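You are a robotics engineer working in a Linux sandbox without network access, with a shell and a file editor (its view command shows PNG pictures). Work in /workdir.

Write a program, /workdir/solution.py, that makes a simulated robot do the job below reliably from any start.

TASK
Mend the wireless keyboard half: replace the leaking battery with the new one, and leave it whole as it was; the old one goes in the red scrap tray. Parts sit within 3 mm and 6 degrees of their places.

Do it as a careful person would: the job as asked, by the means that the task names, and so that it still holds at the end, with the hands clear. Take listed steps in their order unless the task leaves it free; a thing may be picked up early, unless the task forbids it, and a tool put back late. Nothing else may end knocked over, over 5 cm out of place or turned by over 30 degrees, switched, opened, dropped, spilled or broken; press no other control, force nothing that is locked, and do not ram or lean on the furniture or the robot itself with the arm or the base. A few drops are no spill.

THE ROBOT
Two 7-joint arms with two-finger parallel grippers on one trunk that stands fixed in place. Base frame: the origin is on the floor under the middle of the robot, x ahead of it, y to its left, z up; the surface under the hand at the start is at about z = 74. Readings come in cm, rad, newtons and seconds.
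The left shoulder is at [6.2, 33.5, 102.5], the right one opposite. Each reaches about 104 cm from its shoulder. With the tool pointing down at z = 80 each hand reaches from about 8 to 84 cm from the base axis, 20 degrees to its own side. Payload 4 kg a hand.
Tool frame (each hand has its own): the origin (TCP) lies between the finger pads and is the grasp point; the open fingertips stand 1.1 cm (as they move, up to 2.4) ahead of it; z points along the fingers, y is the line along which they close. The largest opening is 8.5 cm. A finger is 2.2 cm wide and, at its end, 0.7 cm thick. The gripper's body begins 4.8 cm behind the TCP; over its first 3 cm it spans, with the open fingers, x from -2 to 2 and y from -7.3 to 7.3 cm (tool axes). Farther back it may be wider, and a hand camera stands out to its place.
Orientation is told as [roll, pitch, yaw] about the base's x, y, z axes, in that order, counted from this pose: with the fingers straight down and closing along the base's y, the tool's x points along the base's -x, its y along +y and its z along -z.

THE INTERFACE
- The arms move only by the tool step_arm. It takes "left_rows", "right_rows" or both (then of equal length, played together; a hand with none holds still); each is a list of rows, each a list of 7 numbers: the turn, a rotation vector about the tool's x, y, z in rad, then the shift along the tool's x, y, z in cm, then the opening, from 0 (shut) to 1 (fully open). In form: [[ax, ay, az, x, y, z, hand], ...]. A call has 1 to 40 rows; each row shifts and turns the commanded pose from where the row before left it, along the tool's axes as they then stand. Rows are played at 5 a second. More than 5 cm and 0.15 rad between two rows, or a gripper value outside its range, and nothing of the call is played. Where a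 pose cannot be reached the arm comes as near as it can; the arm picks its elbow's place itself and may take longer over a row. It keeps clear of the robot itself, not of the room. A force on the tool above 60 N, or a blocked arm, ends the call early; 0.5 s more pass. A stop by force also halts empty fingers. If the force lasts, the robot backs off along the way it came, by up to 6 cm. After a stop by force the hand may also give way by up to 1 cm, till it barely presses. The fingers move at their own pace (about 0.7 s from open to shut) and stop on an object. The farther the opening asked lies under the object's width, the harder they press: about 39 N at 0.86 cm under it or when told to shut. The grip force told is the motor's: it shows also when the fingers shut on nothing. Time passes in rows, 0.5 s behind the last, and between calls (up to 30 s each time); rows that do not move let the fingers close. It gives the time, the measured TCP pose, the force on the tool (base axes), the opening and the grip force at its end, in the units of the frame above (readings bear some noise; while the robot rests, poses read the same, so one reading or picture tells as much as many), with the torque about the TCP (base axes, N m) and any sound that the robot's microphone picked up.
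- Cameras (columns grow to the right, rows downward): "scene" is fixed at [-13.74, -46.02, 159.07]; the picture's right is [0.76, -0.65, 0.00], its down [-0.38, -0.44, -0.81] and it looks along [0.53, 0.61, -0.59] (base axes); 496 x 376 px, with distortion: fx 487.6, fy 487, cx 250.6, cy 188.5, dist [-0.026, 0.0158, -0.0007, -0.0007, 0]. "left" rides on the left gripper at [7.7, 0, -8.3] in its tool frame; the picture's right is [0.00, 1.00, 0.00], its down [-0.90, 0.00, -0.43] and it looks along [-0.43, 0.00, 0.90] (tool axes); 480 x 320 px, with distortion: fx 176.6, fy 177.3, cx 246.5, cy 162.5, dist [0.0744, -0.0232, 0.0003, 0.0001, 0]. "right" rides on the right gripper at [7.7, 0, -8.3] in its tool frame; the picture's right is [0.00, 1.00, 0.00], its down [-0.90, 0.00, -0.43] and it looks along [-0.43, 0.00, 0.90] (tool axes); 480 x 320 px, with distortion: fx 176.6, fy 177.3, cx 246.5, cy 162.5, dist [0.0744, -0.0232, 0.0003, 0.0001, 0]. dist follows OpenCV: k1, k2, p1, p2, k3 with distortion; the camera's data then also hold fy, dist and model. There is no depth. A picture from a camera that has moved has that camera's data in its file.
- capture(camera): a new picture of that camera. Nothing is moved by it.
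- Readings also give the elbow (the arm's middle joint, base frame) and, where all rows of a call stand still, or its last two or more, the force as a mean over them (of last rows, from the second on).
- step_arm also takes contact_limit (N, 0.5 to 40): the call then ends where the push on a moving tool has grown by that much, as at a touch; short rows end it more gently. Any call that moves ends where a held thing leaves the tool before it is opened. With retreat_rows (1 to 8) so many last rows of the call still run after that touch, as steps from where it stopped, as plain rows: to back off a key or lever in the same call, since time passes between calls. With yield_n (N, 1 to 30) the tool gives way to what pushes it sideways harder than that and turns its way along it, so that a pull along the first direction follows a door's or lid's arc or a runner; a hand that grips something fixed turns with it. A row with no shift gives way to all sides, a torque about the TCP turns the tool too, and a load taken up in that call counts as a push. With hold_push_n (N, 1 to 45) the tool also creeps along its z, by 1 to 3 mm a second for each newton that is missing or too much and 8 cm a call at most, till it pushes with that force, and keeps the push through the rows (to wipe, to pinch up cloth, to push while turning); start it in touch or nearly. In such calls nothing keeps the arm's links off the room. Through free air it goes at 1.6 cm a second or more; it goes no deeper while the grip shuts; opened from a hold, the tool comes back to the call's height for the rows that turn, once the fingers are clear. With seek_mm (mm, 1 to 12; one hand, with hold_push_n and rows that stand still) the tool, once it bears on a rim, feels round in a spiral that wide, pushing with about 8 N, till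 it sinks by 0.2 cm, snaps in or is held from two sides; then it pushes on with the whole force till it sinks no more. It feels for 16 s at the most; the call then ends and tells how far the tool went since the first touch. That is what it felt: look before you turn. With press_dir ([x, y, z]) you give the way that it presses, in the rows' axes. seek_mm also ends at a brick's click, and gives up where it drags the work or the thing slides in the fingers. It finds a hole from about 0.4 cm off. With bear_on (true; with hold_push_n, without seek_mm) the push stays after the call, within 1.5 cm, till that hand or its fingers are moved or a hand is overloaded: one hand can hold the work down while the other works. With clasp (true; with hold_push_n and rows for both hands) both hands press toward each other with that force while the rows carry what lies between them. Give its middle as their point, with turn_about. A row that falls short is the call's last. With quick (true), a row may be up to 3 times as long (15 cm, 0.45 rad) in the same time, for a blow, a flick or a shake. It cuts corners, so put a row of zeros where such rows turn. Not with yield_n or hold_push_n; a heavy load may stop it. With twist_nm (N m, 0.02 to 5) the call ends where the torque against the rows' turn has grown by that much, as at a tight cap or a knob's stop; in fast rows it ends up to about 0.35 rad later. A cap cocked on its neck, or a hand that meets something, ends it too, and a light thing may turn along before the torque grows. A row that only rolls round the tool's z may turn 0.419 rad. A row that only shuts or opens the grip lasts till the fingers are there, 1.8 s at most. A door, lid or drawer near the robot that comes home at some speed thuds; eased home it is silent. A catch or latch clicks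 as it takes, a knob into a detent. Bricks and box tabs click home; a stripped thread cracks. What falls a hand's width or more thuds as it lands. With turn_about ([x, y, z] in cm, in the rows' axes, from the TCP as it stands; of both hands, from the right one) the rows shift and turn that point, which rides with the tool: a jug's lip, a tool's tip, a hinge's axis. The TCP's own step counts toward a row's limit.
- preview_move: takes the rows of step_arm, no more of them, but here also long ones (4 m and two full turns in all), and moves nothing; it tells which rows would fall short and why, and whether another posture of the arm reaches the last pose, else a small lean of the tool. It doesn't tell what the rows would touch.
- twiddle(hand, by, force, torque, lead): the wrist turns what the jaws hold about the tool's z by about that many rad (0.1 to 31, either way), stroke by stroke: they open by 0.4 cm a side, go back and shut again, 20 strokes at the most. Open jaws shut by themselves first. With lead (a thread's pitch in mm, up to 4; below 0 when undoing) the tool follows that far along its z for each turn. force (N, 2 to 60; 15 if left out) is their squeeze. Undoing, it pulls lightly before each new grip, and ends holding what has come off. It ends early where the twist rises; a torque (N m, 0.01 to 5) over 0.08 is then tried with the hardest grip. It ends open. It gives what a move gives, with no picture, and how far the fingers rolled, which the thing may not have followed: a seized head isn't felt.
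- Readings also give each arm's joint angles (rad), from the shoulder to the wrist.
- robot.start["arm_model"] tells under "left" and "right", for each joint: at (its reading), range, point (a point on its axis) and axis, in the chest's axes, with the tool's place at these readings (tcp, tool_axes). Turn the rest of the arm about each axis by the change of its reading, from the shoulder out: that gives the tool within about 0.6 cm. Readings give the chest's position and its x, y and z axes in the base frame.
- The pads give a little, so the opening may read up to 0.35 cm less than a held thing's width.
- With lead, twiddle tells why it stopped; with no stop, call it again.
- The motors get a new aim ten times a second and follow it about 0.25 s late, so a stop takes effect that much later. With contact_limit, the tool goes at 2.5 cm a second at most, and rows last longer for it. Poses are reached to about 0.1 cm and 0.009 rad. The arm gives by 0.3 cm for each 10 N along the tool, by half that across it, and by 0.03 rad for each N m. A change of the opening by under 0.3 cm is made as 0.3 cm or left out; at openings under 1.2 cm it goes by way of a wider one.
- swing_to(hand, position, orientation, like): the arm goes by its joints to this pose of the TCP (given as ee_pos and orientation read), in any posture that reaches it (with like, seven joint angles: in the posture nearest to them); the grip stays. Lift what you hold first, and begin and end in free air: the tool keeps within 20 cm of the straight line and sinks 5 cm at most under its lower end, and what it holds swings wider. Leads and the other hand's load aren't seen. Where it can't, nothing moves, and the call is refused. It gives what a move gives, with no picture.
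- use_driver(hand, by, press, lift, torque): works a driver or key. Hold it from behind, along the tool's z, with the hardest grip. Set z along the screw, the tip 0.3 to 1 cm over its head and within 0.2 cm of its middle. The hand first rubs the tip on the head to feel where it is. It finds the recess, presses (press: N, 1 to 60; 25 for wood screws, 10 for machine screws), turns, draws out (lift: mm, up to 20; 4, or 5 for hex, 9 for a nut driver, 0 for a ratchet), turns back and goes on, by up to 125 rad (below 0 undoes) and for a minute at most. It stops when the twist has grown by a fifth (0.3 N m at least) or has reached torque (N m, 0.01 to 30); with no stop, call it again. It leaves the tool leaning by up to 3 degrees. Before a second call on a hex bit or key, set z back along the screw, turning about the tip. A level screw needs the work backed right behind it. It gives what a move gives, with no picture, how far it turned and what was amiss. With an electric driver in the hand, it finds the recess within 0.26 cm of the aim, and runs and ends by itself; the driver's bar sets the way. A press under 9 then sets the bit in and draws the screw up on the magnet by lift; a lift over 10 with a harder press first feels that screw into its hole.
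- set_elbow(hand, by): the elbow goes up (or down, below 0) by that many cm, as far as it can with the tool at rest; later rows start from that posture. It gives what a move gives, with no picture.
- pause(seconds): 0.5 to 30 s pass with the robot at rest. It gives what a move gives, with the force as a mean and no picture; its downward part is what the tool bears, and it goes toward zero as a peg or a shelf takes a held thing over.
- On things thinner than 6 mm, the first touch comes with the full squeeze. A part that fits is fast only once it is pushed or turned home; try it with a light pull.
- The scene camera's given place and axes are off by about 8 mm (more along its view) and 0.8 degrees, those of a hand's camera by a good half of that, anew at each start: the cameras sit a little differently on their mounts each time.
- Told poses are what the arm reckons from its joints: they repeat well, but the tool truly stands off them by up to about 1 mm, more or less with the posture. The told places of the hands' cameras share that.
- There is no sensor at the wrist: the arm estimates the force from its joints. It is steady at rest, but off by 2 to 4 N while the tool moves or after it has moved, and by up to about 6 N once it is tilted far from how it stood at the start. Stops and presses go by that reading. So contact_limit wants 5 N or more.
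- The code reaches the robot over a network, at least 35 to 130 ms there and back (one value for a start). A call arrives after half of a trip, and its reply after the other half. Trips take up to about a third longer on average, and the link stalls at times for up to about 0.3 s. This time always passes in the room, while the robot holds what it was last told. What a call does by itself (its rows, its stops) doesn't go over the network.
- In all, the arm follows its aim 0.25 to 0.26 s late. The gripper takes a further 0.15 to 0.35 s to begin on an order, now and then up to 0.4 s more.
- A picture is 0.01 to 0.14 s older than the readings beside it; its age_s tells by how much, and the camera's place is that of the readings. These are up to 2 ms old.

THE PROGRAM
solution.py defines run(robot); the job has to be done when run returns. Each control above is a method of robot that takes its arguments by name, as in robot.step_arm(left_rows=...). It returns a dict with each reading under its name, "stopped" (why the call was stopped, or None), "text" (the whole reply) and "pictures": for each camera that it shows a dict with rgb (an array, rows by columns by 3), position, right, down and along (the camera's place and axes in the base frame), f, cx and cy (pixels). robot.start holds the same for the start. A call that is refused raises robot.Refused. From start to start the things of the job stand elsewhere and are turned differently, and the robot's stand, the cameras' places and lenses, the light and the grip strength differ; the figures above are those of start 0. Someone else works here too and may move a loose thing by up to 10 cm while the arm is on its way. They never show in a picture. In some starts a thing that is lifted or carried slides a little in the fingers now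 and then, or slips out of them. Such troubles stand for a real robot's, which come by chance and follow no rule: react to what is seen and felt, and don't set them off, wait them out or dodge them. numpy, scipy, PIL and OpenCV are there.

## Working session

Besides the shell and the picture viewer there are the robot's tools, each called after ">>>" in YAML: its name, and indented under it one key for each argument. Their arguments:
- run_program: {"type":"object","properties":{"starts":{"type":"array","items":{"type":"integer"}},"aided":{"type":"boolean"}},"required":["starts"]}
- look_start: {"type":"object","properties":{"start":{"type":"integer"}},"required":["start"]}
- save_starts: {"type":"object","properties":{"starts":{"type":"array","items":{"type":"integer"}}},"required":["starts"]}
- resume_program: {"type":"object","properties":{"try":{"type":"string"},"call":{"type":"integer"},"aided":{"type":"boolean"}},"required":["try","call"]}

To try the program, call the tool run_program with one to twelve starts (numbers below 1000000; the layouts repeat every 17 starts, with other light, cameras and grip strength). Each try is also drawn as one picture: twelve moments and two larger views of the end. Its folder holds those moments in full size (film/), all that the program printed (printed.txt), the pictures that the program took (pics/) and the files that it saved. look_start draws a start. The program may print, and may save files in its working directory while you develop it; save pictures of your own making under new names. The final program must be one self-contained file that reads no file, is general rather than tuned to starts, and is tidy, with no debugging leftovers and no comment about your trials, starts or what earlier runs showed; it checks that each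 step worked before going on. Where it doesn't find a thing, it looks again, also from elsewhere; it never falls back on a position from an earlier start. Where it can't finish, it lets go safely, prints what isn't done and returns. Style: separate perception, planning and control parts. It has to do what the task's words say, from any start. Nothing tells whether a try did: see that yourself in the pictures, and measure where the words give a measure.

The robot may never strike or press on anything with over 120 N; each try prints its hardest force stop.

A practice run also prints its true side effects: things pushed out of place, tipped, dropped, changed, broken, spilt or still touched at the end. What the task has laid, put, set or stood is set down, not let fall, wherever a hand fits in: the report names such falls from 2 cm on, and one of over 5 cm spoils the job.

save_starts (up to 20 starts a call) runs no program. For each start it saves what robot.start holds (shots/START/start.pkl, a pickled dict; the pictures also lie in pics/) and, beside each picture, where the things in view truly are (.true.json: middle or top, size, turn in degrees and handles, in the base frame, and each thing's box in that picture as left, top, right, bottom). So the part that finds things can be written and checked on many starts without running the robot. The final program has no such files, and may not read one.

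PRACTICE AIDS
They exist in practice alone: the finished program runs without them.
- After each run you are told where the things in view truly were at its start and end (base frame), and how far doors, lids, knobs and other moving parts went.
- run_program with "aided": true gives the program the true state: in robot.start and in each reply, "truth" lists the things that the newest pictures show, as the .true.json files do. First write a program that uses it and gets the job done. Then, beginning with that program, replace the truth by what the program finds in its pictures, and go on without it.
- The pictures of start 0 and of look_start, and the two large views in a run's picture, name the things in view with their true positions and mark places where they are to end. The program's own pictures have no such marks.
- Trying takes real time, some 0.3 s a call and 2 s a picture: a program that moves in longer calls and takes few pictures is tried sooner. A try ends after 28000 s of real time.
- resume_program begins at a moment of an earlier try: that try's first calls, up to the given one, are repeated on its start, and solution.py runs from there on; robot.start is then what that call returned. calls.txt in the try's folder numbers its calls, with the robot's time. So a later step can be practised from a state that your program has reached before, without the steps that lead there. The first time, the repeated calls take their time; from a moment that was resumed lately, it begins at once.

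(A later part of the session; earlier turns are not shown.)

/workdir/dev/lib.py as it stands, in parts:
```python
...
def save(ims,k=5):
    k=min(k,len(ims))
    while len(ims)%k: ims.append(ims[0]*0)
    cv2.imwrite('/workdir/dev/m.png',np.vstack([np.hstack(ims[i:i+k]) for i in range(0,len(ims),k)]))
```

```bash
cd /workdir && cat dev/src/40_planning.py
```

```text
# =============================================================================
# Planning
# =============================================================================

ELBOW_SWIVEL = 0.55      # the elbow leans this far to the right, away from the wall
WALL_MARGIN = 1.0
THING_MARGIN = 0.1
FINGER_GAP = 0.65        # between each pad and a part before the fingers shut
NARROW_GAP = 0.3         # the same where there is little room
LEANS = np.radians([0, 12, -12, 24, -24, 35, -35, 45, -45, 55, -55])


class Chain:
    """The kinematics of one arm."""

    def __init__(self, start, hand):
        model = start["arm_model"][hand]
        chest = pose(start["chest position"])
        chest[:3, :3] = np.transpose(start["chest axes"])
        tool = pose(model["tcp"])
        tool[:3, :3] = np.transpose(model["tool_axes"])
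        self.tool = chest @ tool
        self.at, self.limits = np.array(model["at"]), np.array(model["range"])
        self.limits[5, 0] = 0.15     # a wrist that straightens flings the forearm round
        self.points, self.axes = apply(chest, model["point"]), model["axis"] @ chest[:3, :3].T
        self.shoulder = self.points[1]
        self.wrist = apply(inv(self.tool), self.points[5])
        self.length = norm(self.points[3] - self.points[1]) + norm(self.points[5] - self.points[3])

    def forward(self, joints):
        """The tool's pose, and a point on and the axis of each joint."""
        turns = pose(turn=self.axes * (joints - self.at)[:, None])
        turns[:, :3, 3] = self.points - np.einsum("nij,nj->ni", turns[:, :3, :3], self.points)
        links = np.array(list(itertools.accumulate(turns, np.matmul)))
        return (links[-1] @ self.tool, np.einsum("nij,nj->ni", links[:, :3, :3], self.points) + links[:, :3, 3],
                np.einsum("nij,nj->ni", links[:, :3, :3], self.axes))

    def stretch(self, tool):
        """From the shoulder to the wrist."""
        return apply(tool, self.wrist) - self.shoulder

    def posture(self, tool, seed):
        """Joint angles for a tool pose with the elbow leaning away from the wall, or None."""
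        stretch = self.stretch(tool)
        if norm(stretch) > self.length:
            return None
        right = np.cross(stretch, UP)
        normal = Rotation.from_rotvec(ELBOW_SWIVEL * stretch / norm(stretch)).apply(right / norm(right))
        joints = np.array(seed, float)
        for _ in range(60):
            reached, points, axes = self.forward(joints)
            miss = np.r_[(tool - reached)[:3, 3] / 30, reached[:3, :3] @ offset(reached, tool)[3:],
                         (points[1] - points[3]) @ normal / 30]
            if joints[1] < -0.05:
                joints[:3] = joints[0] + np.pi, -joints[1], joints[2] + np.pi
                continue
            if norm(miss) < 2e-3:
                if wrapped(joints[5]) < 0:
                    joints[4:] = joints[4] + np.pi, -joints[5], joints[6] + np.pi
                return wrapped(joints)
            slope = np.c_[np.cross(axes, reached[:3, 3] - points) / 30, axes,
                          np.cross(axes, points[3] - points) @ normal / 30 * (np.arange(7) < 3)].T
            change = np.linalg.solve(slope.T @ slope + 1e-4 * np.eye(7), slope.T @ miss)
            joints += change * min(1, 0.4 / abs(change).max())
            joints[3] = max(joints[3], 0.2)
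        return None

    def bearing(self, point):
        return np.arctan2(point[1] - self.shoulder[1], point[0] - self.shoulder[0])

    def facing(self, joints, goal):
        """This posture, turned about the first joint till the hand lies in the direction of a pose."""
        turn = self.bearing(goal[:3, 3]) - self.bearing(self.forward(joints)[0][:3, 3])
        return np.r_[joints[0] + turn * self.axes[0, 2], joints[1:]]

    def elbow_astray(self, joints):
        """Whether the elbow leans toward the wall."""
        elbow, wrist = self.forward(joints)[1][[3, 5]] - self.shoulder
        return elbow @ np.cross(wrist, UP) < 0

    def leeway(self, joints):
        """The least angle by which any joint stays inside its range."""
        return min((joints - self.limits[:, 0]).min(), (self.limits[:, 1] - joints).min())


class Grasp(NamedTuple):
    hold: np.ndarray         # the tool's pose in the part's axes
    span: float
    stance: np.ndarray       # the part's pose when this grasp has set it down at the origin
    lean: float              # of the tool in that stance
    gap: float = FINGER_GAP

    @property
    def closing_axis(self):
        return np.argmax(abs(self.hold[:3, 1]))

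    @property
    def across(self):
        """Whether the fingers are at the long sides, the only way that fits the keyboard."""
        return self.closing_axis == 0

    @property
    def opening(self):
        return min(self.span + 2 * self.gap, FULL_OPENING) if self.span else 0.0


def grasp_at(span, height, quarter, lean, shift=0.0, stance=np.eye(4)):
    """Fingertips that come down to a height over the table, leaning about the line they close along."""
    tips = pose((shift, 0, height + PAD_HALF_WIDTH * abs(np.sin(lean))), (0, lean, 0))
    hold = inv(stance) @ yawed(quarter * np.pi / 2) @ tips @ pose(fingertip(span) * UP) @ FINGERS_DOWN
    return Grasp(hold, span, stance, abs(lean))


def grasps(part):
    """Grasps at the middle of an upright part, the least leaning first."""
    return [grasp_at(part.size[1 - quarter % 2], part.grip, quarter, lean, np.clip(-2 * lean, -0.7, 0.7))
            for lean in LEANS for quarter in range(4)]


@functools.cache
def makeshift_grasps(part):
    """Grasps all over a part, for setting it down on any of its faces, each with its firmness from 0 to 1."""
    body, found = block_points(part.boxes[0], 0.2), []
    sides = part.on_edge * np.array([(0, 1, 0), (0, -1, 0), (1, 0, 0), (-1, 0, 0)])
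    for turn in ((0, 0, 0), *sides, (0, np.pi, 0)):
        corners = part.corners(part.turned(turn))
        stance, size = raised(part.turned(turn), -corners[:, 2].min()), np.ptp(corners, axis=0).round(2)
        for quarter, lean, share, height in itertools.product(range(4), LEANS, np.linspace(-0.6, 0.6, 13),
                                                              np.arange(0.35, size[2] - 0.5, max(0.6, size[2] / 7))):
            grasp = grasp_at(size[1 - quarter % 2], height, quarter, lean, share * size[quarter % 2], stance)
            x, _, z = apply(inv(grasp.hold), body).T
            depth = fingertip(grasp.span) - z
            padded = (abs(x) < PAD_HALF_WIDTH) & (depth > 0)
            if padded.any() and depth[abs(x) < 2].max() < 4.3 and lowest(stance @ grasp.hold, grasp.span) > 0.3:
                found.append((grasp, min(depth[padded].max(), np.ptp(x[padded]) / 2, 1)))
    return [(grasp, firmness) for grasp, firmness in found if firmness > 0.17 and grasp.closing_axis < 2]


def lowest(tool, width):
    return apply(tool, hand_points(width, np.inf))[:, 2].min()


def clear_of(tool, top):
    """The pose straight over this one at which the empty hand passes over things of that height."""
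    return raised(tool, top + 2.9 - lowest(tool, 0.0))


def ranked_grasps(part, place, turn_up):
    """Makeshift grasps for a part at this pose over the table; if it is to be turned up, those that do most for that first."""
    def cost(grasp, firmness):
        tool = place @ grasp.hold
        spare = FULL_OPENING - grasp.span
        return (tilt(tool @ FINGERS_DOWN) ** 2 + grasp.lean ** 2 + abs(tool[2, 1]) - 2 * firmness + 0.3 / spare
                + 0.1 * norm(apply(grasp.hold, fingertip(grasp.span) * UP)[:2]) + 0.05 * part.corners(grasp.stance)[:, 2].max()
                + 3 * turn_up * tilt(grasp.stance))

    usable = [entry for entry in makeshift_grasps(part)
              if tilt(entry[0].stance) < tilt(place) + np.pi / 4 and lowest(place @ entry[0].hold, entry[0].span) > 0.15]
    return [grasp for grasp, _ in sorted(usable, key=lambda entry: cost(*entry))]


def backed_off(part, tool, grasp, by):
    """The tool's pose with the fingers drawn up off a part that lies between them."""
    way = UP - tool[2, 1] * tool[:3, 1]
    way /= norm(way)
    overlap = (part.corners(tool @ inv(grasp.hold)) @ way).max() - (apply(tool, hand_points(grasp.span, np.inf)) @ way).min()
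    return pose((overlap + by) * way) @ tool


def hand_room(bench, tool, width):
    """Distance of the hand and the wrist from the wall and the leaflets."""
    return bench.room(apply(tool, hand_points(width, np.inf))).min()


def resting_pose(bench, chain, tool):
    """Where the idle hand waits: swung outward about its shoulder as far as there is room."""
    outward = np.sign(chain.shoulder[1])
    for angle in (0.9, 0.7, 0.5, 0.3):
        swung = pose(chain.shoulder, outward * angle * UP) @ pose(-chain.shoulder) @ tool
        if hand_room(bench, swung, FULL_OPENING) > 6:
            return swung
    return tool


class Planner:
    """Chooses views, grasps, places and routes for the working arm."""

    def __init__(self, world, arm):
        self.world, self.arm, self.chain = world, arm, arm.chain
        self.balked = []         # poses at which the hand failed to grip

    def finger_room(self, tool, widths, part):
        """Distance of the hand from the table and from all things but this part."""
        points = apply(tool, np.vstack([hand_points(width, 0.6) for width in widths]))
        return self.world.gap(points[points[:, 2] < self.world.bench.level + 8], part).min(initial=np.inf)

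    def reaches(self, tool, leeway=0.3):
        if norm(self.chain.stretch(tool)) > self.chain.length - 3 * leeway:
            return False
        joints = self.chain.posture(tool, self.arm.joints)
        return joints is not None and self.chain.leeway(joints) > leeway

    def allows(self, part, place, grasp, slack=0.0):
        """Whether the hand can hold a part so at this place, open there and rise from there."""
        tool = place @ grasp.hold
        over = clear_of(tool, max(self.world.top(part), part.corners(place)[:, 2].max()))
        return (hand_room(self.world.bench, tool, grasp.opening) > WALL_MARGIN - slack
                and self.finger_room(tool, (grasp.span + 0.3, grasp.opening), part) > THING_MARGIN - slack
                and all(self.reaches(each, 0.3 - slack / 3) for each in (tool, over)))

    def has_balked(self, tool):
        return any(near(tool, other @ yawed(turn), 0.6, 0.3) for other in self.balked for turn in (0, np.pi))

    def hover(self, tool, part=None, grasp=None):
        """The pose straight over this one at which the hand, with the part that it holds, passes over everything."""
        if part is None:
            return clear_of(tool, self.world.top(None))
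        low = min(lowest(tool, grasp.span), part.corners(tool @ inv(grasp.hold))[:, 2].min())
        return raised(tool, self.world.top(part) + 0.9 - low)

    def posture(self, tool):
        joints = self.chain.posture(tool, self.arm.joints)
        if joints is None:
            raise Setback("a pose is out of reach")
        return joints

    def roll_to(self, goal):
        return abs(self.posture(goal)[6] - self.arm.joints[6])

    def leg(self, start, goal):
        """Poses along a straight line, turned as the joints would turn them between its ends."""
        first, last = self.posture(start), self.posture(goal)
        count = int(max(norm((goal - start)[:3, 3]) / 3, abs(last - first).sum() / 0.14)) + 2
        poses = np.array([self.chain.forward(joints)[0] for joints in np.linspace(first, last, count)])
        poses[:, :3, 3] = np.linspace(start[:3, 3], goal[:3, 3], count)
        return [*poses[1:-1], goal]

    def passable(self, poses):
        """Whether the arm can follow these poses and keep off the wall and the leaflets."""
        room = [hand_room(self.world.bench, tool, self.arm.width) for tool in [self.arm.aim] + poses]
        return (min(room) > min(room[0], room[-1], 2 * WALL_MARGIN) - 0.2
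                and all(self.reaches(tool, leeway=0.1) for tool in poses))

    def route(self, goal):
        """Poses from the hand to a goal; it steps away from wall and leaflets where it needs room to turn."""
        bench, start = self.world.bench, self.arm.aim

        def in_the_open(tool):
            spot = np.minimum(apply(inv(bench.frame), tool[:3, 3]), (bench.depth - 6, -13, np.inf))
            return pose(apply(bench.frame, spot) - tool[:3, 3]) @ tool

        hubs = [self.view(bench.over(0.55, 0), 12, turn) for turn in (0, -1.5, 1.5)]
        hubs = [[]] + [[hub] for hub in hubs if hub is not None]
        for hub, aside in itertools.product(hubs, (False, True)):
            stops = [start] + aside * [in_the_open(start)] + hub + aside * [in_the_open(goal)] + [goal]
            if all(self.reaches(tool, leeway=0.1) for tool in stops[1:]):
                poses = [tool for ends in itertools.pairwise(stops) for tool in self.leg(*ends)]
                if self.passable(poses):
                    return poses
        raise Setback("the hand has no way to where it is needed")

    def view(self, point, height, turn, least_lean=0.0, aside=0.0):
        """A pose from which the hand camera sees a point; turn is from the middle of the wrist's range."""
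        for lean in least_lean + np.array([0, 0.2, -0.2, 0.4, -0.4, -0.6, 0.6, -0.8]):
            tool = (pose(point, self.chain.bearing(point) * UP) @ pose(turn=(0, -lean, 0))
                    @ yawed(np.pi + turn) @ pose((2.5, aside, height)) @ FINGERS_DOWN)
            if hand_room(self.world.bench, tool, FULL_OPENING) > 3 and self.reaches(tool):
                return tool
        return None

    def first_swings(self):
        """Postures by which the arm comes out from the wall and to a first view over the bench."""
        bench, chain = self.world.bench, self.chain
        view = self.view(bench.over(0.75, 0), 22, -1.5)
        if view is None:
            raise Unfinished("the bench is out of reach")
        postures = [chain.facing(self.arm.joints, view), chain.posture(view, self.arm.joints)]
        if postures[0][1] < 0:
            # The shoulder is bent the other way; it changes over with the upper arm upright.
            upright = np.mean(postures, axis=0)
            upright[[1, 4, 5]] = 0, 0, np.pi - upright[3]
            postures.insert(1, chain.facing(upright, view))
        sweep = np.linspace(postures[:-1], postures[1:], 15).reshape(-1, 7)
        if min(hand_room(bench, chain.forward(joints)[0], FULL_OPENING) for joints in sweep) < 2:
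            raise Unfinished("the arm has no room over the bench")
        return postures

    def calibration_views(self):
        middle = self.world.places[KEYBOARD][:3, 3]
        views = (self.view(middle, 12.5, turn, lean) for turn, lean in ((-1.6, 0), (-0.5, 0.4), (0.5, 0), (1.6, 0.2)))
        return [view for view in views if view is not None]

    def search_views(self, shape):
        """Poses from which to look for a thing, those near its last place first."""
        bench = self.world.bench
        last = self.world.places[shape][:3, 3] if shape in self.world.places else bench.over(0.5, 0)
        spots = sorted((bench.over(along, 0) for along in (0.3, 0.55, 0.8, 1.05)), key=lambda spot: norm(spot - last))
        views = (self.view(spot, height, turn) for height, turns in ((19, (-1.5, 0.3)), (12, (1.6, -0.8)))
                 for spot in spots for turn in turns)
        return (view for view in views if view is not None)

    def rounds(self, part):
        """Points round which to look for a tumbled part, its last place first, each with views from all sides."""
        bench, last = self.world.bench, self.world.levelled(self.world.places[part])[:3, 3]
        spots = apply(bench.frame, [(x, y, 0) for x in (7, bench.depth - 8) for y in np.linspace(-10, -CELL_WIDTH - 4, 4)])
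        for spot in sorted([last, *spots], key=lambda spot: norm(spot - last)):
            views = (self.view(spot, 10.5, turn, aside=aside) for turn in (-1.5, 1.5) for aside in (8, -8))
            yield spot, [view for view in views if view is not None]

    def berths(self, part, host, grasp):
        """The poses at which a part is rightly in the keyboard or in the tray."""
        if host is KEYBOARD:
            return [self.world.seat(part)] * int(grasp.across)
        if host is TRAY and abs(grasp.stance[2, 2]) > 0.9:
            return [self.world.places[TRAY] @ pose(TRAY_FLOOR * UP, quarter * np.pi / 2 * UP) @ grasp.stance
                    for quarter in range(4)]
        return []

    def berth(self, part, host, grasp, slack=0.0):
        """The berth that this grasp can serve with the least turn, or None."""
        usable = [place for place in self.berths(part, host, grasp) if self.allows(part, place, grasp, slack)]
        return min(usable, key=lambda place: self.roll_to(place @ grasp.hold), default=None)

    def final_grasps(self, part, host):
        """The most upright grasps with which a part can be put into its host."""
        for _, alike in itertools.groupby(grasps(part), key=lambda grasp: grasp.lean):
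            usable = [grasp for grasp in alike if self.berth(part, host, grasp) is not None]
            if usable:
                return usable
        raise Unfinished(f"the hand cannot get the {part.name} to the {host.name}")

    def grasp(self, part, host):
        """How to take a part up, and whether it can go into its host so or needs another grip first."""
        place, bench = self.world.places[part], self.world.bench

        def cost(grasp):
            pads = apply(place @ grasp.hold, [(x, side * (grasp.opening / 2 + y), fingertip(grasp.span))
                                              for side in (-1, 1) for x in (-1, 0, 1) for y in (0, 0.7, 1.4)])
            unseen = np.mean(~bench.bare[bench.cells(pads)]) * (place[2, 3] < bench.level + 0.2)
            return (grasp.lean + 0.1 * (not grasp.across) + unseen + self.has_balked(place @ grasp.hold)
                    + 0.03 * self.roll_to(place @ grasp.hold))

        if part not in self.world.tumbled:
            for candidates, final in ((self.final_grasps(part, host) if host else [], True), (grasps(part), False)):
                usable = [grasp for grasp in candidates
                          if (grasp.across or part not in self.world.hosts) and self.allows(part, place, grasp)]
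                if usable:
                    return min(usable, key=cost), final
        makeshifts = ranked_grasps(part, raised(place, -bench.level), turn_up=host is not TRAY or tilt(place) < 2.2)
        for gap, slack in ((FINGER_GAP, 0.0), (NARROW_GAP, 0.0), (NARROW_GAP, 0.2), (NARROW_GAP, 0.4)):
            for grasp in (makeshift._replace(gap=gap) for makeshift in makeshifts):
                if self.allows(part, place, grasp, slack) and not self.has_balked(place @ grasp.hold):
                    return grasp, host is TRAY
        raise Setback(f"there is no room to grip the {part.name}")

    def press(self, part):
        """How to set the shut fingers on a part that lies on its seat."""
        for lean in LEANS:
            usable = [grasp for grasp in (grasp_at(0.0, part.size[2], quarter, lean) for quarter in (1, 3))
                      if self.allows(part, self.world.seat(part), grasp)]
            if usable:
                return min(usable, key=lambda grasp: self.roll_to(self.world.seat(part) @ grasp.hold))
        raise Setback(f"there is no room to press on the {part.name}")

    def free_radius(self, part, spots):
        """How far bare mat reaches round each spot if this part is left out."""
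        bench = self.world.bench
        free = bench.bare
        for shape, place in self.world.places.items():
            reach = np.array(shape.size[:2]) / 2 + (1.0 if shape in PARTS else 0.0)
            under = (abs(apply(inv(self.world.levelled(place)), bench.grid)[..., :2]) < reach).all(axis=-1)
            free &= ~under | (shape is part)
        radius = cv2.distanceTransform(np.uint8(free), cv2.DIST_L2, 5) * bench.PITCH
        return radius[bench.cells(spots)]

    def parking(self, part, grasp, host):
        """A free place on the mat from which the part can go on: to its host, or by a turn toward upright."""
        if tilt(grasp.stance) < 0.1:
            ways_on = [self.final_grasps(part, host)]
        else:
            ways_on = [ranked_grasps(part, grasp.stance, turn_up)[:8] for turn_up in (True, False)]
        for onward in ways_on:
            for place, later in self.parking_options(part, grasp, onward, host):
                if self.allows(part, place, grasp, 0.4) and self.allows(part, place, later, -0.15):
                    return place
        raise Setback(f"there is no free place for the {part.name}")

    def parking_options(self, part, grasp, onward, host):
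        """Free places, each with an onward grasp: all of the handiest and ever fewer of the others."""
        bench, now = self.world.bench, self.world.places[part]
        goal = self.world.seat(part) if host is KEYBOARD else self.world.places[host]
        local = np.array([(x, y, 0) for x in np.arange(5, bench.depth - 3.5) for y in np.arange(-CELL_WIDTH - 1, -7)])
        spots = apply(bench.frame, local)
        spare = self.free_radius(part, spots) - self.parking_radius(part)
        cost = (norm(spots - now[:3, 3], axis=1) + norm(spots - goal[:3, 3], axis=1)
                + 8 * np.maximum(1.5 - spare, 0) + 4 * np.maximum(8 - local[:, 0], 0)
                + 3 * np.maximum(5 - CELL_WIDTH - local[:, 1], 0))
        options = []
        for turn, later in itertools.product(np.radians(np.arange(-150, 181, 30)), onward):
            turned = yawed(lean_and_yaw(now @ inv(grasp.stance))[1] + turn) @ grasp.stance
            stretch = np.max([norm(spots + self.chain.stretch(turned @ each.hold), axis=1) for each in (grasp, later)], axis=0)
            options += [(cost[index] + 4 * abs(turn), index, turned, later)
                        for index in np.flatnonzero((spare > 0) & (stretch < self.chain.length - 2))]
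        options.sort(key=lambda option: option[0])
        for rank in np.unique(np.geomspace(1, len(options) + 1, 5000).astype(int))[:-1]:
            _, index, turned, later = options[rank - 1]
            yield pose(spots[index]) @ turned, later

    @staticmethod
    def parking_radius(part):
        return max(norm(part.size[:2]) / 2, part.size[0] / 2 + FINGER_GAP + 1.4)
```

```bash
cd /workdir && python3 -c "
from PIL import Image
a=Image.open('runs/025_start111/film/04_90s.png'); print(a.size)
b=Image.open('runs/025_start111/pics/062_left.png'); print(b.size)
c=Image.open('runs/025_start111/pics/067_left.png')
W=max(a.size[0],960); im=Image.new('RGB',(W,a.size[1]+320)); im.paste(a,(0,0)); im.paste(b,(0,a.size[1])); im.paste(c,(480,a.size[1])); im.save('dev/m.png')
"; sed -n 52,70p runs/025_start111/calls.txt | cut -c1-200; cat dev/src/20_shapes.py
```

```text
(640, 400)
(480, 320)
52 82.3 s set_elbow
53 84.0 s step_arm
54 84.0 s capture
55 86.4 s step_arm
56 88.3 s step_arm
57 89.8 s step_arm
58 91.4 s step_arm
59 92.3 s step_arm
60 92.4 s capture
61 93.9 s step_arm
62 95.6 s step_arm
63 97.2 s step_arm
64 98.6 s set_elbow
65 100.1 s step_arm
66 101.2 s set_elbow
67 101.2 s capture
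68 103.0 s step_arm
69 104.1 s set_elbow
70 105.5 s step_arm
# =============================================================================
# Shapes: what the things and the hand look like
# =============================================================================
# A thing's origin is the middle of its foot. Its y points to the battery's red
# end, the board's chip and the keyboard's red mark.

MAT, ORANGE, RED, BLUE, PURPLE, GREEN, YELLOW, LIGHT, DARK = (1 << bit for bit in range(9))
ANY_COLOUR = -1

# Kinds of edge: a colour step, a thin stripe, and steps that count only on a side
# that is turned away from the camera or toward it.
STEP, STRIPE, FAR, NEAR = range(4)

# Weights of red, green and blue that make a feature brighter than what lies round it.
PALE, BLACK = (1, 0, 0), (-0.6, -0.3, -0.1)
ORANGE_TINT, RED_TINT, BLUE_TINT, PURPLE_TINT = (1, -0.3, -0.7), (1, -0.7, -0.3), (-0.3, -0.7, 1), (0.4, -1, 0.6)


class Patch(NamedTuple):
    """An area of a thing as seen from above; later patches cover earlier ones."""
    area: tuple
    colours: int
    tolerated: int
    least_share: float
    weight: float = 1.0


@dataclass(frozen=True, eq=False)
class Shape:
    name: str
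    size: tuple
    boxes: list
    patches: list            # the body first
    cues: tuple              # numbers of the patches at whose colours a search for it begins
    edges: np.ndarray        # rows of point, outward direction, tint and kind
    seat: float = 0.0        # height of its foot when it sits in the keyboard
    grip: float = 0.0        # height of the fingertips over its foot when it is held
    symmetry: int = 1
    clicks: bool = False
    on_edge: float = np.pi / 2   # its tilt when it is stood on a side

    def corners(self, place):
        x, y, z = self.size
        return apply(place, block_points(block(-x / 2, x / 2, -y / 2, y / 2, 0, z), np.inf))

    def turned(self, turn):
        """The change of pose that turns it about its middle."""
        middle = self.size[2] / 2 * UP
        return pose(middle, turn) @ pose(-middle)


def outline(x0, x1, y0, y1, z, tint, kind=STEP, sides="WESN", spacing=0.2, trim=0.2):
    """Edge samples along the sides of a rectangle (W, E at x0, x1; S, N at y0, y1)."""
    def along(low, high):
        count = max(1, round((high - low - 2 * trim) / spacing))
        return low + trim + (np.arange(count) + 0.5) / count * (high - low - 2 * trim)

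    samples = {"W": [(x0, y, z, -1, 0) for y in along(y0, y1)],
               "E": [(x1, y, z, 1, 0) for y in along(y0, y1)],
               "S": [(x, y0, z, 0, -1) for x in along(x0, x1)],
               "N": [(x, y1, z, 0, 1) for x in along(x0, x1)]}
    return [(*sample, 0, *tint, kind) for side in sides for sample in samples[side]]


def stripe(half_length, y, z, tint):
    """Edge samples of a thin stripe across a thing, and of its two ends."""
    return (outline(-half_length, half_length, y, y, z, tint, STRIPE, "N")
            + outline(-half_length, half_length, y, y, z, tint, STEP, "WE"))


def dot(x, y, z, radius, tint):
    ways = [(np.cos(angle), np.sin(angle)) for angle in np.arange(10) * np.pi / 5]
    return [(x + radius * dx, y + radius * dy, z, dx, dy, 0, *tint, STEP) for dx, dy in ways]


def battery_edges(tint):
    return np.vstack([outline(-1.5, 1.5, 1.3, 2.2, 1.1, RED_TINT),
                      outline(-1.5, 1.5, -2.2, 1.3, 1.1, tint, FAR, "WES"),
                      outline(-1.5, 1.5, -2.2, 1.3, 1.1, PALE, NEAR, "WES"),
                      outline(-1.5, 1.5, -2.2, 2.2, 0.12, tint, NEAR, spacing=0.6)])


SEAT_X = 5.6
SLOT_PITCH = 0.7
TRAY_FLOOR = 0.4
TRAY_HALF_WIDTH = 4.1

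KEYBOARD = Shape(
    "keyboard", (17.6, 10.4, 3.1),
    boxes=[block(-8.8, 8.8, -5.2, 5.2, 0, 1.7), block(-8, 1.35, -2.4, 4.2, 1.7, 3.1),
           block(-4.2, 1.35, -4.3, -2.4, 1.7, 3.1),
           block(4.25, 6.95, -3.3, -2.7, 1.7, 3), block(4.25, 6.95, 2.7, 3.3, 1.7, 3)],
    patches=[Patch((-9, 9, -6, 6), LIGHT, DARK | GREEN | YELLOW | ORANGE, 0.45),
             Patch((-4.3, 1.4, -4.4, -2.3), GREEN, LIGHT | DARK | MAT, 0.05, 2),
             Patch((3.7, 7.5, -3.5, 3.5), DARK | ORANGE | PURPLE | BLUE | RED | YELLOW, LIGHT, 0.2, 2)],
    cues=(1, 0),
    edges=np.vstack([outline(-8.81, 8.81, -5.21, 5.21, 1.7, PALE, spacing=0.4, trim=0.9)]
                    + [dot(x, y, 1.71, 0.2, BLACK) for x in (-8.3, 8.3) for y in (-4.7, 4.7)]))

GUARD = Shape(
    "guard", (4.6, 7.8, 2.8),
    boxes=[block(-2.3, 2.3, -3.9, 3.9, 0, 2.8)],
    patches=[Patch((-3, 3, -4, 4), ORANGE, RED, 0.7)],
    cues=(0,),
    edges=np.vstack([outline(-2.27, 2.27, -3.88, 3.88, 2.8, ORANGE_TINT, FAR, spacing=0.3, trim=0.5),
                     outline(-2.27, 2.27, -3.88, 3.88, 0.1, ORANGE_TINT, NEAR, spacing=0.6, trim=0.5)]
                    + [stripe(1.4, SLOT_PITCH * slot, 2.83, BLACK) for slot in range(-3, 4)]),
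    seat=1.7, grip=0.95, symmetry=2, clicks=True)

BOARD = Shape(
    "controller board", (3.0, 6.6, 1.35),
    boxes=[block(-1.5, 1.5, -3.3, 3.3, 0.74, 0.9), block(-1.4, 1.4, -2.2, 0.8, 0.9, 1.35),
           block(-0.7, 0.7, 1.1, 2.5, 0.9, 1.07)],
    patches=[Patch((-2, 2, -4, 4), PURPLE | BLUE, LIGHT | DARK | YELLOW, 0.0, 2),
             Patch((-2, 2, -4, 0), PURPLE, LIGHT | BLUE, 0.25, 3),
             Patch((-2, 2, 0, 4), PURPLE, LIGHT | BLUE | DARK, 0.15, 3),
             Patch((-2, 2, -2.21, 0.81), DARK, LIGHT | PURPLE, 0.0),
             Patch((-0.71, 0.71, 1.09, 2.51), LIGHT | DARK, 0, 0.4, 2)],
    cues=(2, 1),
    edges=np.vstack([outline(-1.5, 1.5, -3.29, -2.2, 0.9, PURPLE_TINT, STEP, "WES"),
                     outline(-1.5, 1.5, 0.8, 3.29, 0.9, PURPLE_TINT, STEP, "WEN"),
                     outline(-0.7, 0.7, 1.15, 2.5, 1.1, PALE, spacing=0.15),
                     stripe(1.0, -2.9, 0.92, PALE), stripe(1.0, 2.9, 0.92, PALE)]),
    seat=2.6, grip=0.33, clicks=True, on_edge=1.34)

RED_BAND = Patch((-1.49, 1.49, 1.3, 2.19), RED, PURPLE | DARK | LIGHT, 0.3, 2)

NEW_BATTERY = Shape(
    "new battery", (3.0, 4.4, 1.1),
    boxes=[block(-1.5, 1.5, -2.2, 2.2, 0, 1.1)],
    patches=[Patch((-2, 2, -3, 3), BLUE, LIGHT, 0.35), RED_BAND,
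             Patch((-0.9, 1.1, -0.5, 0.5), BLUE | LIGHT | DARK, 0, 0.7)],
    cues=(0,),
    edges=battery_edges(BLUE_TINT),
    seat=1.7, grip=0.38)

OLD_BATTERY = Shape(
    "leaking battery", (3.0, 4.4, 1.1),
    boxes=NEW_BATTERY.boxes,
    patches=[Patch((-2, 2, -3, 3), LIGHT | DARK | ORANGE | YELLOW, 0, 0.4), RED_BAND,
             Patch((-1.3, 1.3, -2.1, 0.3), ORANGE | YELLOW, LIGHT | DARK, 0.08, 2)],
    cues=(2, 1),
    edges=battery_edges(RED_TINT),
    seat=1.7, grip=0.38)

TRAY = Shape(
    "scrap tray", (9.0, 9.0, 2.4),
    boxes=[block(-4.5, 4.5, -4.5, 4.5, 0, TRAY_FLOOR)]
    + [block(side * TRAY_HALF_WIDTH, side * 4.5, -4.5, 4.5, 0, 2.4) for side in (-1, 1)]
    + [block(-4.5, 4.5, side * TRAY_HALF_WIDTH, side * 4.5, 0, 2.4) for side in (-1, 1)],
    patches=[Patch((-5, 5, -5, 5), RED, DARK | LIGHT, 0.55)],
    cues=(0,),
    edges=np.vstack([outline(-4.5, 4.5, -4.5, 4.5, z, RED_TINT, kind, spacing=0.5, trim=1.0)
                     for z, kind in ((2.4, FAR), (0.1, NEAR))]),
    symmetry=4)

PARTS = (GUARD, BOARD, OLD_BATTERY, NEW_BATTERY)

FULL_OPENING = 8.5
PAD_HALF_WIDTH = 1.1


def fingertip(width):
    """How far the fingertips stand ahead of the TCP at this opening."""
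    return np.sqrt(5.75 ** 2 - (width / 2 - 0.55) ** 2) - 3.3


def finger_boxes(width):
    """Fingertips, pads and linkage in the tool's axes."""
    tip, inner, pad = fingertip(width), width / 2, PAD_HALF_WIDTH
    return [box for side in (-1, 1) for box in (
        block(-pad, pad, side * inner, side * (inner + 0.7), tip - 0.6, tip),
        block(-pad, pad, side * inner, side * (inner + 1.4), tip - 3.75, tip - 0.6),
        block(-0.8, 0.8, side * inner, side * (inner + 2.2), tip - 3.75, tip - 2.4),
        block(-2, 2, side * (inner - 0.3), side * (inner + 3.2), -4.8, tip - 3.6),
        block(-2, 2, side * inner, side * (6.2 + 0.15 * width), -9, -3),
        block(-3.7, 3.7, 0, side * 3.7, -9, -6))]


@functools.lru_cache(maxsize=64)
def hand_points(width, spacing):
    """Points through fingers, hand camera, the housings behind it and the wrist, in the tool's axes."""
    wrist = [block(0, 9.8, -1.4, 1.4, -11.4, -7.8), block(0, 8.1, -4.5, 4.5, -17, -13.5),
             block(-5.4, 0, -1.7, 1.7, -12, -8.5), block(-3.5, 3.5, -3.5, 3.5, -26, -9),
             block(-5.5, 5.5, -5.5, 5.5, -35, -24)]
    return np.vstack([block_points(box, spacing) for box in finger_boxes(width)]
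                     + [block_points(box, 3 * spacing) for box in wrist])
```

View /workdir/dev/m.png

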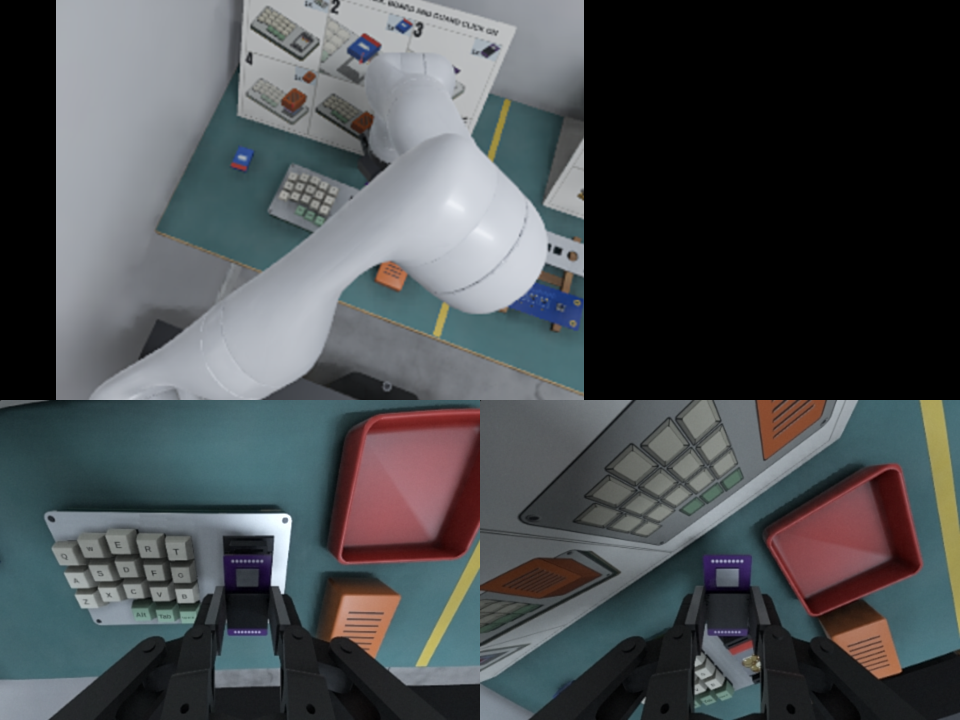

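```bash
cd /workdir && cat dev/src/10_geometry.py dev/src/30_perception.py | cut -c1-170 | head -420
```

```text
"""Replace the leaking battery of a wireless keyboard half.

One arm does the job under its own hand camera: guard off, controller board off,
old battery into the scrap tray, new battery in, board and guard back till they click.

Parts of this file: geometry, shapes, perception, planning, control, the job.
Lengths are in cm, angles in rad, and a pose is a 4 x 4 matrix.
"""
import contextlib
import functools
import itertools
from dataclasses import dataclass
from typing import NamedTuple

import cv2
import numpy as np
from numpy.linalg import inv, norm
from scipy.optimize import differential_evolution, least_squares
from scipy.spatial.distance import cdist
from scipy.spatial.transform import Rotation


class Setback(Exception):
    """A step went wrong in a way that another attempt may mend."""


class Unfinished(Exception):
    """The job cannot be carried on."""


# =============================================================================
# Geometry
# =============================================================================

UP = np.array([0.0, 0.0, 1.0])
FINGERS_DOWN = np.diag([-1.0, 1.0, -1.0, 1.0])


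def pose(position=(0, 0, 0), turn=(0, 0, 0)):
    """A pose from a position and a rotation vector, or a stack from stacks of them."""
    position, turn = np.broadcast_arrays(position, turn)
    result = np.zeros(position.shape[:-1] + (4, 4))
    result[..., :3, :3] = Rotation.from_rotvec(np.array(turn, float)).as_matrix()
    result[..., :3, 3] = position
    result[..., 3, 3] = 1
    return result


def yawed(angle):
    return pose(turn=(0, 0, angle))


def raised(place, by):
    return pose((0, 0, by)) @ place


def apply(place, points):
    return np.asarray(points) @ place[:3, :3].T + place[:3, 3]


def tilt(place):
    return np.arccos(np.clip(place[2, 2], -1, 1))


def offset(origin, place):
    """Shift and rotation vector of one pose in the axes of another, as six numbers."""
    relative = inv(origin) @ place
    return np.r_[relative[:3, 3], Rotation.from_matrix(relative[:3, :3]).as_rotvec()]


def near(first, second, distance, angle):
    apart = offset(first, second)
    return norm(apart[:3]) < distance and norm(apart[3:]) < angle


def wrapped(angle):
    return (angle + np.pi) % (2 * np.pi) - np.pi


def lean_and_yaw(place):
    """Split an orientation into a yaw followed by a lean about a level axis."""
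    axis = np.cross(UP, place[:3, 2])
    lean = axis * np.arctan2(norm(axis), place[2, 2]) / max(norm(axis), 1e-9)
    upright = pose(turn=-lean) @ place
    return lean, np.arctan2(upright[1, 0], upright[0, 0])


def block(x0, x1, y0, y1, z0, z1):
    """A box as its lowest and its highest corner."""
    return np.sort([[x0, y0, z0], [x1, y1, z1]], axis=0).astype(np.float32)


def block_points(box, spacing):
    """A grid of points through a box, corners included."""
    axes = [np.linspace(low, high, 2 + int((high - low) / spacing)) for low, high in box.T]
    return np.stack(np.meshgrid(*axes), axis=-1).reshape(-1, 3)


def block_frame(box, spacing):
    """Points along the twelve edges of a box."""
    points = block_points(box, spacing)
    return points[np.isclose(points[:, None], box).sum(axis=(1, 2)) >= 2]


def block_distance(box, points):
    """Distance of points from a box, below zero inside it."""
    beyond = np.maximum(box[0] - points, points - box[1])
    return norm(np.maximum(beyond, 0), axis=-1) + np.minimum(beyond.max(axis=-1), 0)


class Solid(NamedTuple):
    place: np.ndarray
    boxes: list
    colours: int = 0


def cast(boxes, places, eye, rays):
    """Where rays first meet boxes at each of many places.

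    Returns the distance (inf if never), x and y there, and whether the ray comes from above.
    """
    back = inv(places).astype(np.float32)
    origin = (back[:, :3, :3] @ eye.astype(np.float32) + back[:, :3, 3])[:, :, None]
    heading = back[:, :3, :3] @ rays.T.astype(np.float32)
    slowness = 1 / np.where(heading == 0, np.float32(1e-9), heading)
    distance = np.full((len(places), len(rays)), np.inf, np.float32)
    for low, high in boxes:
        first, second = (low[:, None] - origin) * slowness, (high[:, None] - origin) * slowness
        enter, leave = np.minimum(first, second).max(axis=1), np.maximum(first, second).min(axis=1)
        distance = np.where((0 < enter) & (enter < leave) & (enter < distance), enter, distance)
    met = origin[:, :2] + heading[:, :2] * np.minimum(distance, 1e3)[:, None]
    return distance, met[:, 0], met[:, 1], heading[:, 2] < 0


def first_hit(eye, rays, solids):
    """How far each ray gets among solids, and the colours of what it meets."""
    distances = [np.full(len(rays), 1e3)] + [cast(solid.boxes, solid.place[None], eye, rays)[0][0] for solid in solids]
    return np.min(distances, axis=0), np.array([0] + [solid.colours for solid in solids])[np.argmin(distances, axis=0)]


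# =============================================================================
# Perception
# =============================================================================

TOLD_LEVEL = 74.0        # the table's height as the robot's description gives it
LEAFLET_SLOPE = 0.72     # the leaflets lean back by this much for each cm of height
CELL_WIDTH = 52.0        # from the wall to the yellow line
LEAST_SUPPORT = 0.17     # share of its edges that a thing has to show where it is not expected
TUMBLE_REACH = 11.0      # how far round a point a tumbled part is sought
LEAST_EVIDENCE = 0.3     # colour score that a tumbled part has to reach for each pixel
FOREIGN_HEIGHT = 3.5     # of the things beyond the yellow line
RANGE_ERROR = 0.15       # of a part's distance from the hand camera

# Colour, lowest and highest hue, least saturation.
HUES = ((RED, 335, 370, 0.28), (ORANGE, 10, 38, 0.25), (YELLOW, 38, 75, 0.25), (GREEN, 95, 158, 0.1),
        (MAT, 158, 205, 0.15), (BLUE, 208, 245, 0.28), (PURPLE, 248, 310, 0.2))

# For each kind of edge, its filter across the edge, in half pixels from the inside out.
SHARP = (0, 0, 0, 0, 0.4, 0.6, 0, -0.6, -0.4, 0, 0, 0, 0)
EDGE_FILTERS = np.array([SHARP, (0, 0, 0, -0.5, 0, 0.25, 0.5, 0.25, 0, -0.5, 0, 0, 0), SHARP, SHARP])

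# How far a pose may be off: shifts along and turns about the thing's own axes.
LYING = np.array([1, 1, 1e-3, 1e-4, 1e-4, 0.3])
STANDING = np.array([1, 1, 0.7, 0.012, 0.012, 0.2])
KEELED = np.array([1, 1, 0.3, 1e-4, 0.02, 0.1])
HELD = np.array([1, 1, 0.5, 0.03, 0.03, 0.05])


def white_balance(rgb):
    """Gains that make the palest fifth of a picture grey."""
    pixels = cv2.blur(rgb, (5, 5)).reshape(-1, 3).astype(float)
    pixels = pixels[pixels.max(axis=1) < 245]
    paleness = pixels.min(axis=1)
    white = np.median(pixels[paleness >= np.percentile(paleness, 80)], axis=0)
    return (white.mean() / white).astype(np.float32)


class Picture:
    """One picture with its camera's geometry and a colour class for each pixel."""

    def __init__(self, data, gains, mount=np.eye(4), hand=None):
        self.told = pose(data["position"])
        self.told[:3, :3] = Rotation.from_matrix(np.transpose([data["right"], data["down"], data["along"]])).as_matrix()
        self.mount = mount   # the camera's true pose in the axes of its told one
        self.hand = [] if hand is None else [hand]
        self.lens = np.array([[data["f"], 0, data["cx"]], [0, data.get("fy", data["f"]), data["cy"]], [0, 0, 1]])
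        self.distortion = np.array(data.get("dist", np.zeros(5)), float)
        rgb = cv2.GaussianBlur(np.float32(data["rgb"]), (0, 0), 0.6) * gains
        self.rgb = rgb / np.float32(np.percentile(rgb.max(axis=2), 70))
        hue, saturation, value = cv2.split(cv2.cvtColor(self.rgb, cv2.COLOR_RGB2HSV))
        self.colours = np.where(value < 0.55, DARK, LIGHT)
        for colour, low, high, least in HUES:
            self.colours[((hue - low) % 360 < high - low) & (saturation > least) & (saturation * value > 0.08)] = colour
        self.extent = np.array(value.shape[::-1])

    @property
    def camera(self):
        return self.told @ self.mount

    @property
    def eye(self):
        return self.camera[:3, 3]

    def project(self, points):
        local = apply(inv(self.camera), points)
        x, y = np.moveaxis(local[..., :2] / np.maximum(local[..., 2:], 1e-2), -1, 0)
        k1, k2, p1, p2, k3 = self.distortion
        r2 = np.minimum(x * x + y * y, 3.5)
        radial = 1 + r2 * (k1 + r2 * (k2 + r2 * k3)) + np.clip(2 * p1 * y + 2 * p2 * x, -0.1, 0.1)
        return np.stack([x * radial + p2 * r2, y * radial + p1 * r2], axis=-1) @ self.lens[:2, :2] + self.lens[:2, 2]

    def rays(self, pixels):
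        flat = cv2.undistortPoints(np.array(pixels, float).reshape(-1, 1, 2), self.lens, self.distortion)[:, 0]
        rays = np.c_[flat, np.ones(len(flat))] @ self.camera[:3, :3].T
        return rays / norm(rays, axis=1, keepdims=True)

    def shows(self, pixels, border=0):
        return ((pixels >= border) & (pixels <= self.extent - 1 - border)).all(axis=-1)

    def colours_at(self, pixels):
        """The colour class of each pixel, 0 outside the picture."""
        column, row = np.moveaxis(np.clip(np.rint(pixels), 0, self.extent - 1).astype(int), -1, 0)
        return self.colours[row, column] * self.shows(pixels)


class Bench:
    """The mat with the wall at its left end and the leaflets leaning at its back.

    Its frame lies in the front corner at the wall: x runs to the back, y into the wall.
    """
    PITCH = 0.4

    def __init__(self, pictures, level):
        self.level = level
        self.grid = np.stack(np.meshgrid(np.arange(5, 125, self.PITCH), np.arange(-95, 95, self.PITCH), [level],
                                         indexing="ij"), axis=-1)[:, :, 0]
        self.seen = np.zeros(self.grid.shape[:2], int)
        for picture in pictures:
            self.add(picture)
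        mat = self.grid[self.seen & MAT > 0]
        if len(mat) * self.PITCH ** 2 < 400:
            raise Setback("the mat is not in view")
        turn = yawed(max(np.radians(np.arange(-75, 75, 0.5)), key=lambda angle: self._straightness(mat, angle)))
        local = apply(inv(turn), mat)
        self.frame = turn @ pose((np.percentile(local[:, 0], 0.2), np.percentile(local[:, 1], 99.8), level))
        local = apply(inv(self.frame), mat)
        lanes = [local[abs(local[:, 1] + share * CELL_WIDTH) < 0.5, 0] for share in np.linspace(0.25, 0.8, 29)]
        self.depth = np.percentile([lane.max(initial=0) for lane in lanes], 65)
        if self.depth < KEYBOARD.size[0]:
            raise Setback("too little of the mat is in view")

    @staticmethod
    def _straightness(mat, angle):
        """How much of the mat lines the front and the left edge if the bench is turned so."""
        x, y, _ = apply(yawed(-angle), mat).T
        front, left = np.percentile(x, 0.1), np.percentile(y, 99.9)
        return (front > 12) * (np.sum(x < front + 1.5) + np.sum(y > left - 1.5))

    def add(self, picture):
        """Note where this picture shows the mat or the yellow line on it."""
        colours = picture.colours_at(picture.project(self.grid)) & (MAT | YELLOW)
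        self.seen |= colours * cv2.morphologyEx(np.uint8(colours > 0), cv2.MORPH_OPEN, np.ones((3, 3)))

    @property
    def bare(self):
        return cv2.morphologyEx(np.uint8(self.seen > 0), cv2.MORPH_CLOSE, np.ones((3, 3))) > 0

    def cells(self, points):
        """Indices into the grid of the cells under these points."""
        cell = np.rint((points[..., :2] - self.grid[0, 0, :2]) / self.PITCH).astype(int)
        return tuple(np.moveaxis(np.clip(cell, 0, np.array(self.seen.shape) - 1), -1, 0))

    def beyond_line(self, points):
        return apply(inv(self.frame), points)[..., 1] < -CELL_WIDTH - 3

    def foreign(self, points):
        """Whether points lie over something beyond the yellow line."""
        return self.beyond_line(points) & ~self.bare[self.cells(points)]

    def plain(self, points):
        """Whether points lie on this job's part of the mat, where it has been seen bare."""
        return ~self.beyond_line(points) & self.bare[self.cells(points)] & (self.room(points) > 2)

    def holds(self, points):
        """Whether points lie over the mat and in front of wall and leaflets, give or take a camera's error."""
        x, y, _ = np.moveaxis(apply(inv(self.frame), points), -1, 0)
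        return np.all((x > -4) & (y > -CELL_WIDTH - 25) & (self.room(points) > -2))

    def room(self, points):
        """Distance of points from the wall and the leaflets."""
        x, y, z = np.moveaxis(apply(inv(self.frame), points), -1, 0)
        return np.minimum(-y, (self.depth + LEAFLET_SLOPE * z - x) / np.hypot(1, LEAFLET_SLOPE))

    def over(self, along, height):
        """A point over the middle line of the mat; along is 0 at the wall, 1 at the yellow line."""
        return apply(self.frame, (self.depth / 2, -along * CELL_WIDTH, height))


def evolve(score, vary, places, scales):
    """Evolve poses toward the best score; vary changes poses by six random numbers each."""
    random = np.random.default_rng(0)
    for scale in scales:
        best = places[np.argsort(-score(places), kind="stable")[:8]]
        parents = np.repeat(best, 10, axis=0)
        places = np.concatenate([best, vary(parents, scale * random.normal(size=(len(parents), 6)))])
    return places[np.argmax(score(places))]


class Window:
    """A grid of pixels round a point, against which poses of a shape are scored by colour.

    Colours that the solids account for hardly count; given the bench, nor do those beside the bare mat.
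    """

    def __init__(self, picture, shape, centre, radius, solids, bench=None):
        self.shape, self.eye = shape, picture.eye
        rim = [(radius * np.cos(angle), radius * np.sin(angle), z)
               for angle in np.arange(12) * np.pi / 6 for z in (0, shape.size[2])]
        rim = np.clip(picture.project(centre + rim), -0.3 * picture.extent, 1.3 * picture.extent)
        axes = np.linspace(rim.min(axis=0), rim.max(axis=0), 44).T
        pixels = np.rint(np.stack(np.meshgrid(*axes), axis=-1).reshape(-1, 2))
        self.rays = picture.rays(pixels)
        sight, background = first_hit(self.eye, self.rays, solids + picture.hand)
        if bench:
            ground = self.eye + self.rays * (self.eye[2] - bench.level) / np.maximum(-self.rays[:, 2:], 0.05)
            background = np.where(background, background, np.where(bench.plain(ground), YELLOW, ANY_COLOUR))
        self.sight = sight * picture.shows(pixels)
        colours = picture.colours_at(pixels)
        self.right = np.array([colours & patch.colours > 0 for patch in shape.patches])
        self.wrong = np.array([colours & (patch.colours | patch.tolerated) == 0 for patch in shape.patches])
        weights = np.outer([patch.weight for patch in shape.patches], np.where(colours & background, 0.05, 1))
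        self.gain = np.where(self.right, weights, np.where(self.wrong, -1, -0.2))

    def _paint(self, places):
        """The patch that each pixel's ray would meet (-1 for none), and whether nothing hides it."""
        distance, x, y, from_above = cast(self.shape.boxes, places, self.eye, self.rays)
        met = np.isfinite(distance) - 1
        from_above &= np.isfinite(distance)
        for number, patch in enumerate(self.shape.patches[1:], 1):
            x0, x1, y0, y1 = patch.area
            met[(x0 <= x) & (x <= x1) & (y0 <= y) & (y <= y1) & from_above] = number
        return met, distance < self.sight + 0.15

    def scores(self, places):
        met, visible = self._paint(places)
        return (self.gain[met, np.arange(len(self.rays))] * visible).sum(axis=1)

    def evidence(self, points):
        """How much the colour seen at each point speaks for the shape."""
        ray = np.argmax((points - self.eye) @ self.rays.T, axis=1)
        return np.maximum(self.gain.max(axis=0)[ray], 0) * (norm(points - self.eye, axis=1) < self.sight[ray])

    def area(self, place):
        met, visible = self._paint(place[None])
        return np.sum(visible & (met >= 0))

    def verdict(self, place, strict=False):
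        """Whether the colours bear a pose out, or None if it is hidden.

        Glare may wash colours out, so unless the test is strict, one cue is enough.
        """
        (met,), (visible,) = self._paint(place[None])
        covered = met == np.arange(len(self.right))[:, None]
        full, shown, right, wrong = ((covered & mask).sum(axis=1)
                                     for mask in (True, visible, visible & self.right, visible & self.wrong))
        least = np.array([patch.least_share for patch in self.shape.patches])
        if shown.sum() < max(30, (0.6 if strict else 0.4) * full.sum()):
            return None
        plain, borne_out = shown > 15, right >= least * shown
        agrees = borne_out[plain].all() if strict else True
        return bool(agrees and (plain & borne_out)[list(self.shape.cues)].any() and wrong.sum() < 0.22 * shown.sum())

    def climb(self, places, freedom, scales):
        """Evolve poses toward the best score. Height varies along the line of sight."""
        def vary(parents, change):
            change = change * np.where(freedom > 0.025, freedom, 0)
            children = parents @ pose(change[:, :3] * (1, 1, 0), change[:, 3:] * (2, 2, 1))
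            sight = self.eye - children[:, :3, 3]
            children[:, :3, 3] += sight / sight[:, 2:] * change[:, 2:3]
            return children[abs(children[:, 2, 3] - places[0, 2, 3]) < 2.3 * freedom[2] + 0.1]

        return evolve(self.scores, vary, places, scales)


def match_edges(picture, edges, place, radius):
    """Seek each edge sample along its normal: the pixels found, the normals and their trust."""
    points, outward = apply(place, edges[:, :3]), edges[:, 3:6] @ place[:3, :3].T
    pixels = picture.project(points)
    along = picture.project(points + 0.05 * np.cross(place[:3, 2], outward)) - pixels
    along /= norm(along, axis=1, keepdims=True) + 1e-12
    normal = np.c_[-along[:, 1], along[:, 0]]
    steps = np.arange(-radius - 3.5, radius + 3.6, 0.5)
    profile = 0
    for aside in (-0.8, 0, 0.8):
        probes = np.float32((pixels + aside * along)[:, None] + steps[:, None] * normal[:, None])
        colours = cv2.remap(picture.rgb, probes, None, cv2.INTER_CUBIC, borderMode=cv2.BORDER_REPLICATE)
        profile = profile + (colours * edges[:, None, 6:9]).sum(axis=2) / 3
    windows = np.lib.stride_tricks.sliding_window_view(profile, EDGE_FILTERS.shape[1], axis=1)
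    response = np.einsum("nsk,nk->ns", windows, EDGE_FILTERS[edges[:, 9].astype(int)])
    before, at, after, steps = response[:, :-2], response[:, 1:-1], response[:, 2:], steps[7:-7]
    merit = at * (at >= before) * (at >= after) * np.exp(-(steps / radius) ** 2)
    best = np.arange(len(edges)), merit.argmax(axis=1)
    bend = np.minimum(before[best] - 2 * at[best] + after[best], -1e-9)
    shift = steps[best[1]] + np.clip(0.25 * (before[best] - after[best]) / bend, -0.25, 0.25)
    return pixels + shift[:, None] * normal, normal, (merit[best] > 0.015) * np.minimum(at[best] / 0.12, 1)


def visible_edges(picture, shape, place, solids):
    """The edge samples of a thing that a picture shows plainly."""
    points = apply(place, shape.edges[:, :3] + (0, 0, 0.06))
    outward = shape.edges[:, 3:6] @ place[:3, :3].T
    sight = points - picture.eye
    usable = shape.edges[:, 9] != np.where((sight * outward).sum(axis=1) > 0, NEAR, FAR)
    usable &= picture.shows(picture.project(points), border=5)
    solids = solids + picture.hand + [Solid(place, shape.boxes)]
    for side in (-0.15 * (shape.edges[:, 9:] != NEAR), 0.15):
        rays = sight + side * outward
        length = norm(rays, axis=1)
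        usable &= first_hit(picture.eye, rays / length[:, None], solids)[0] > length - 0.15
    return shape.edges[usable]
```

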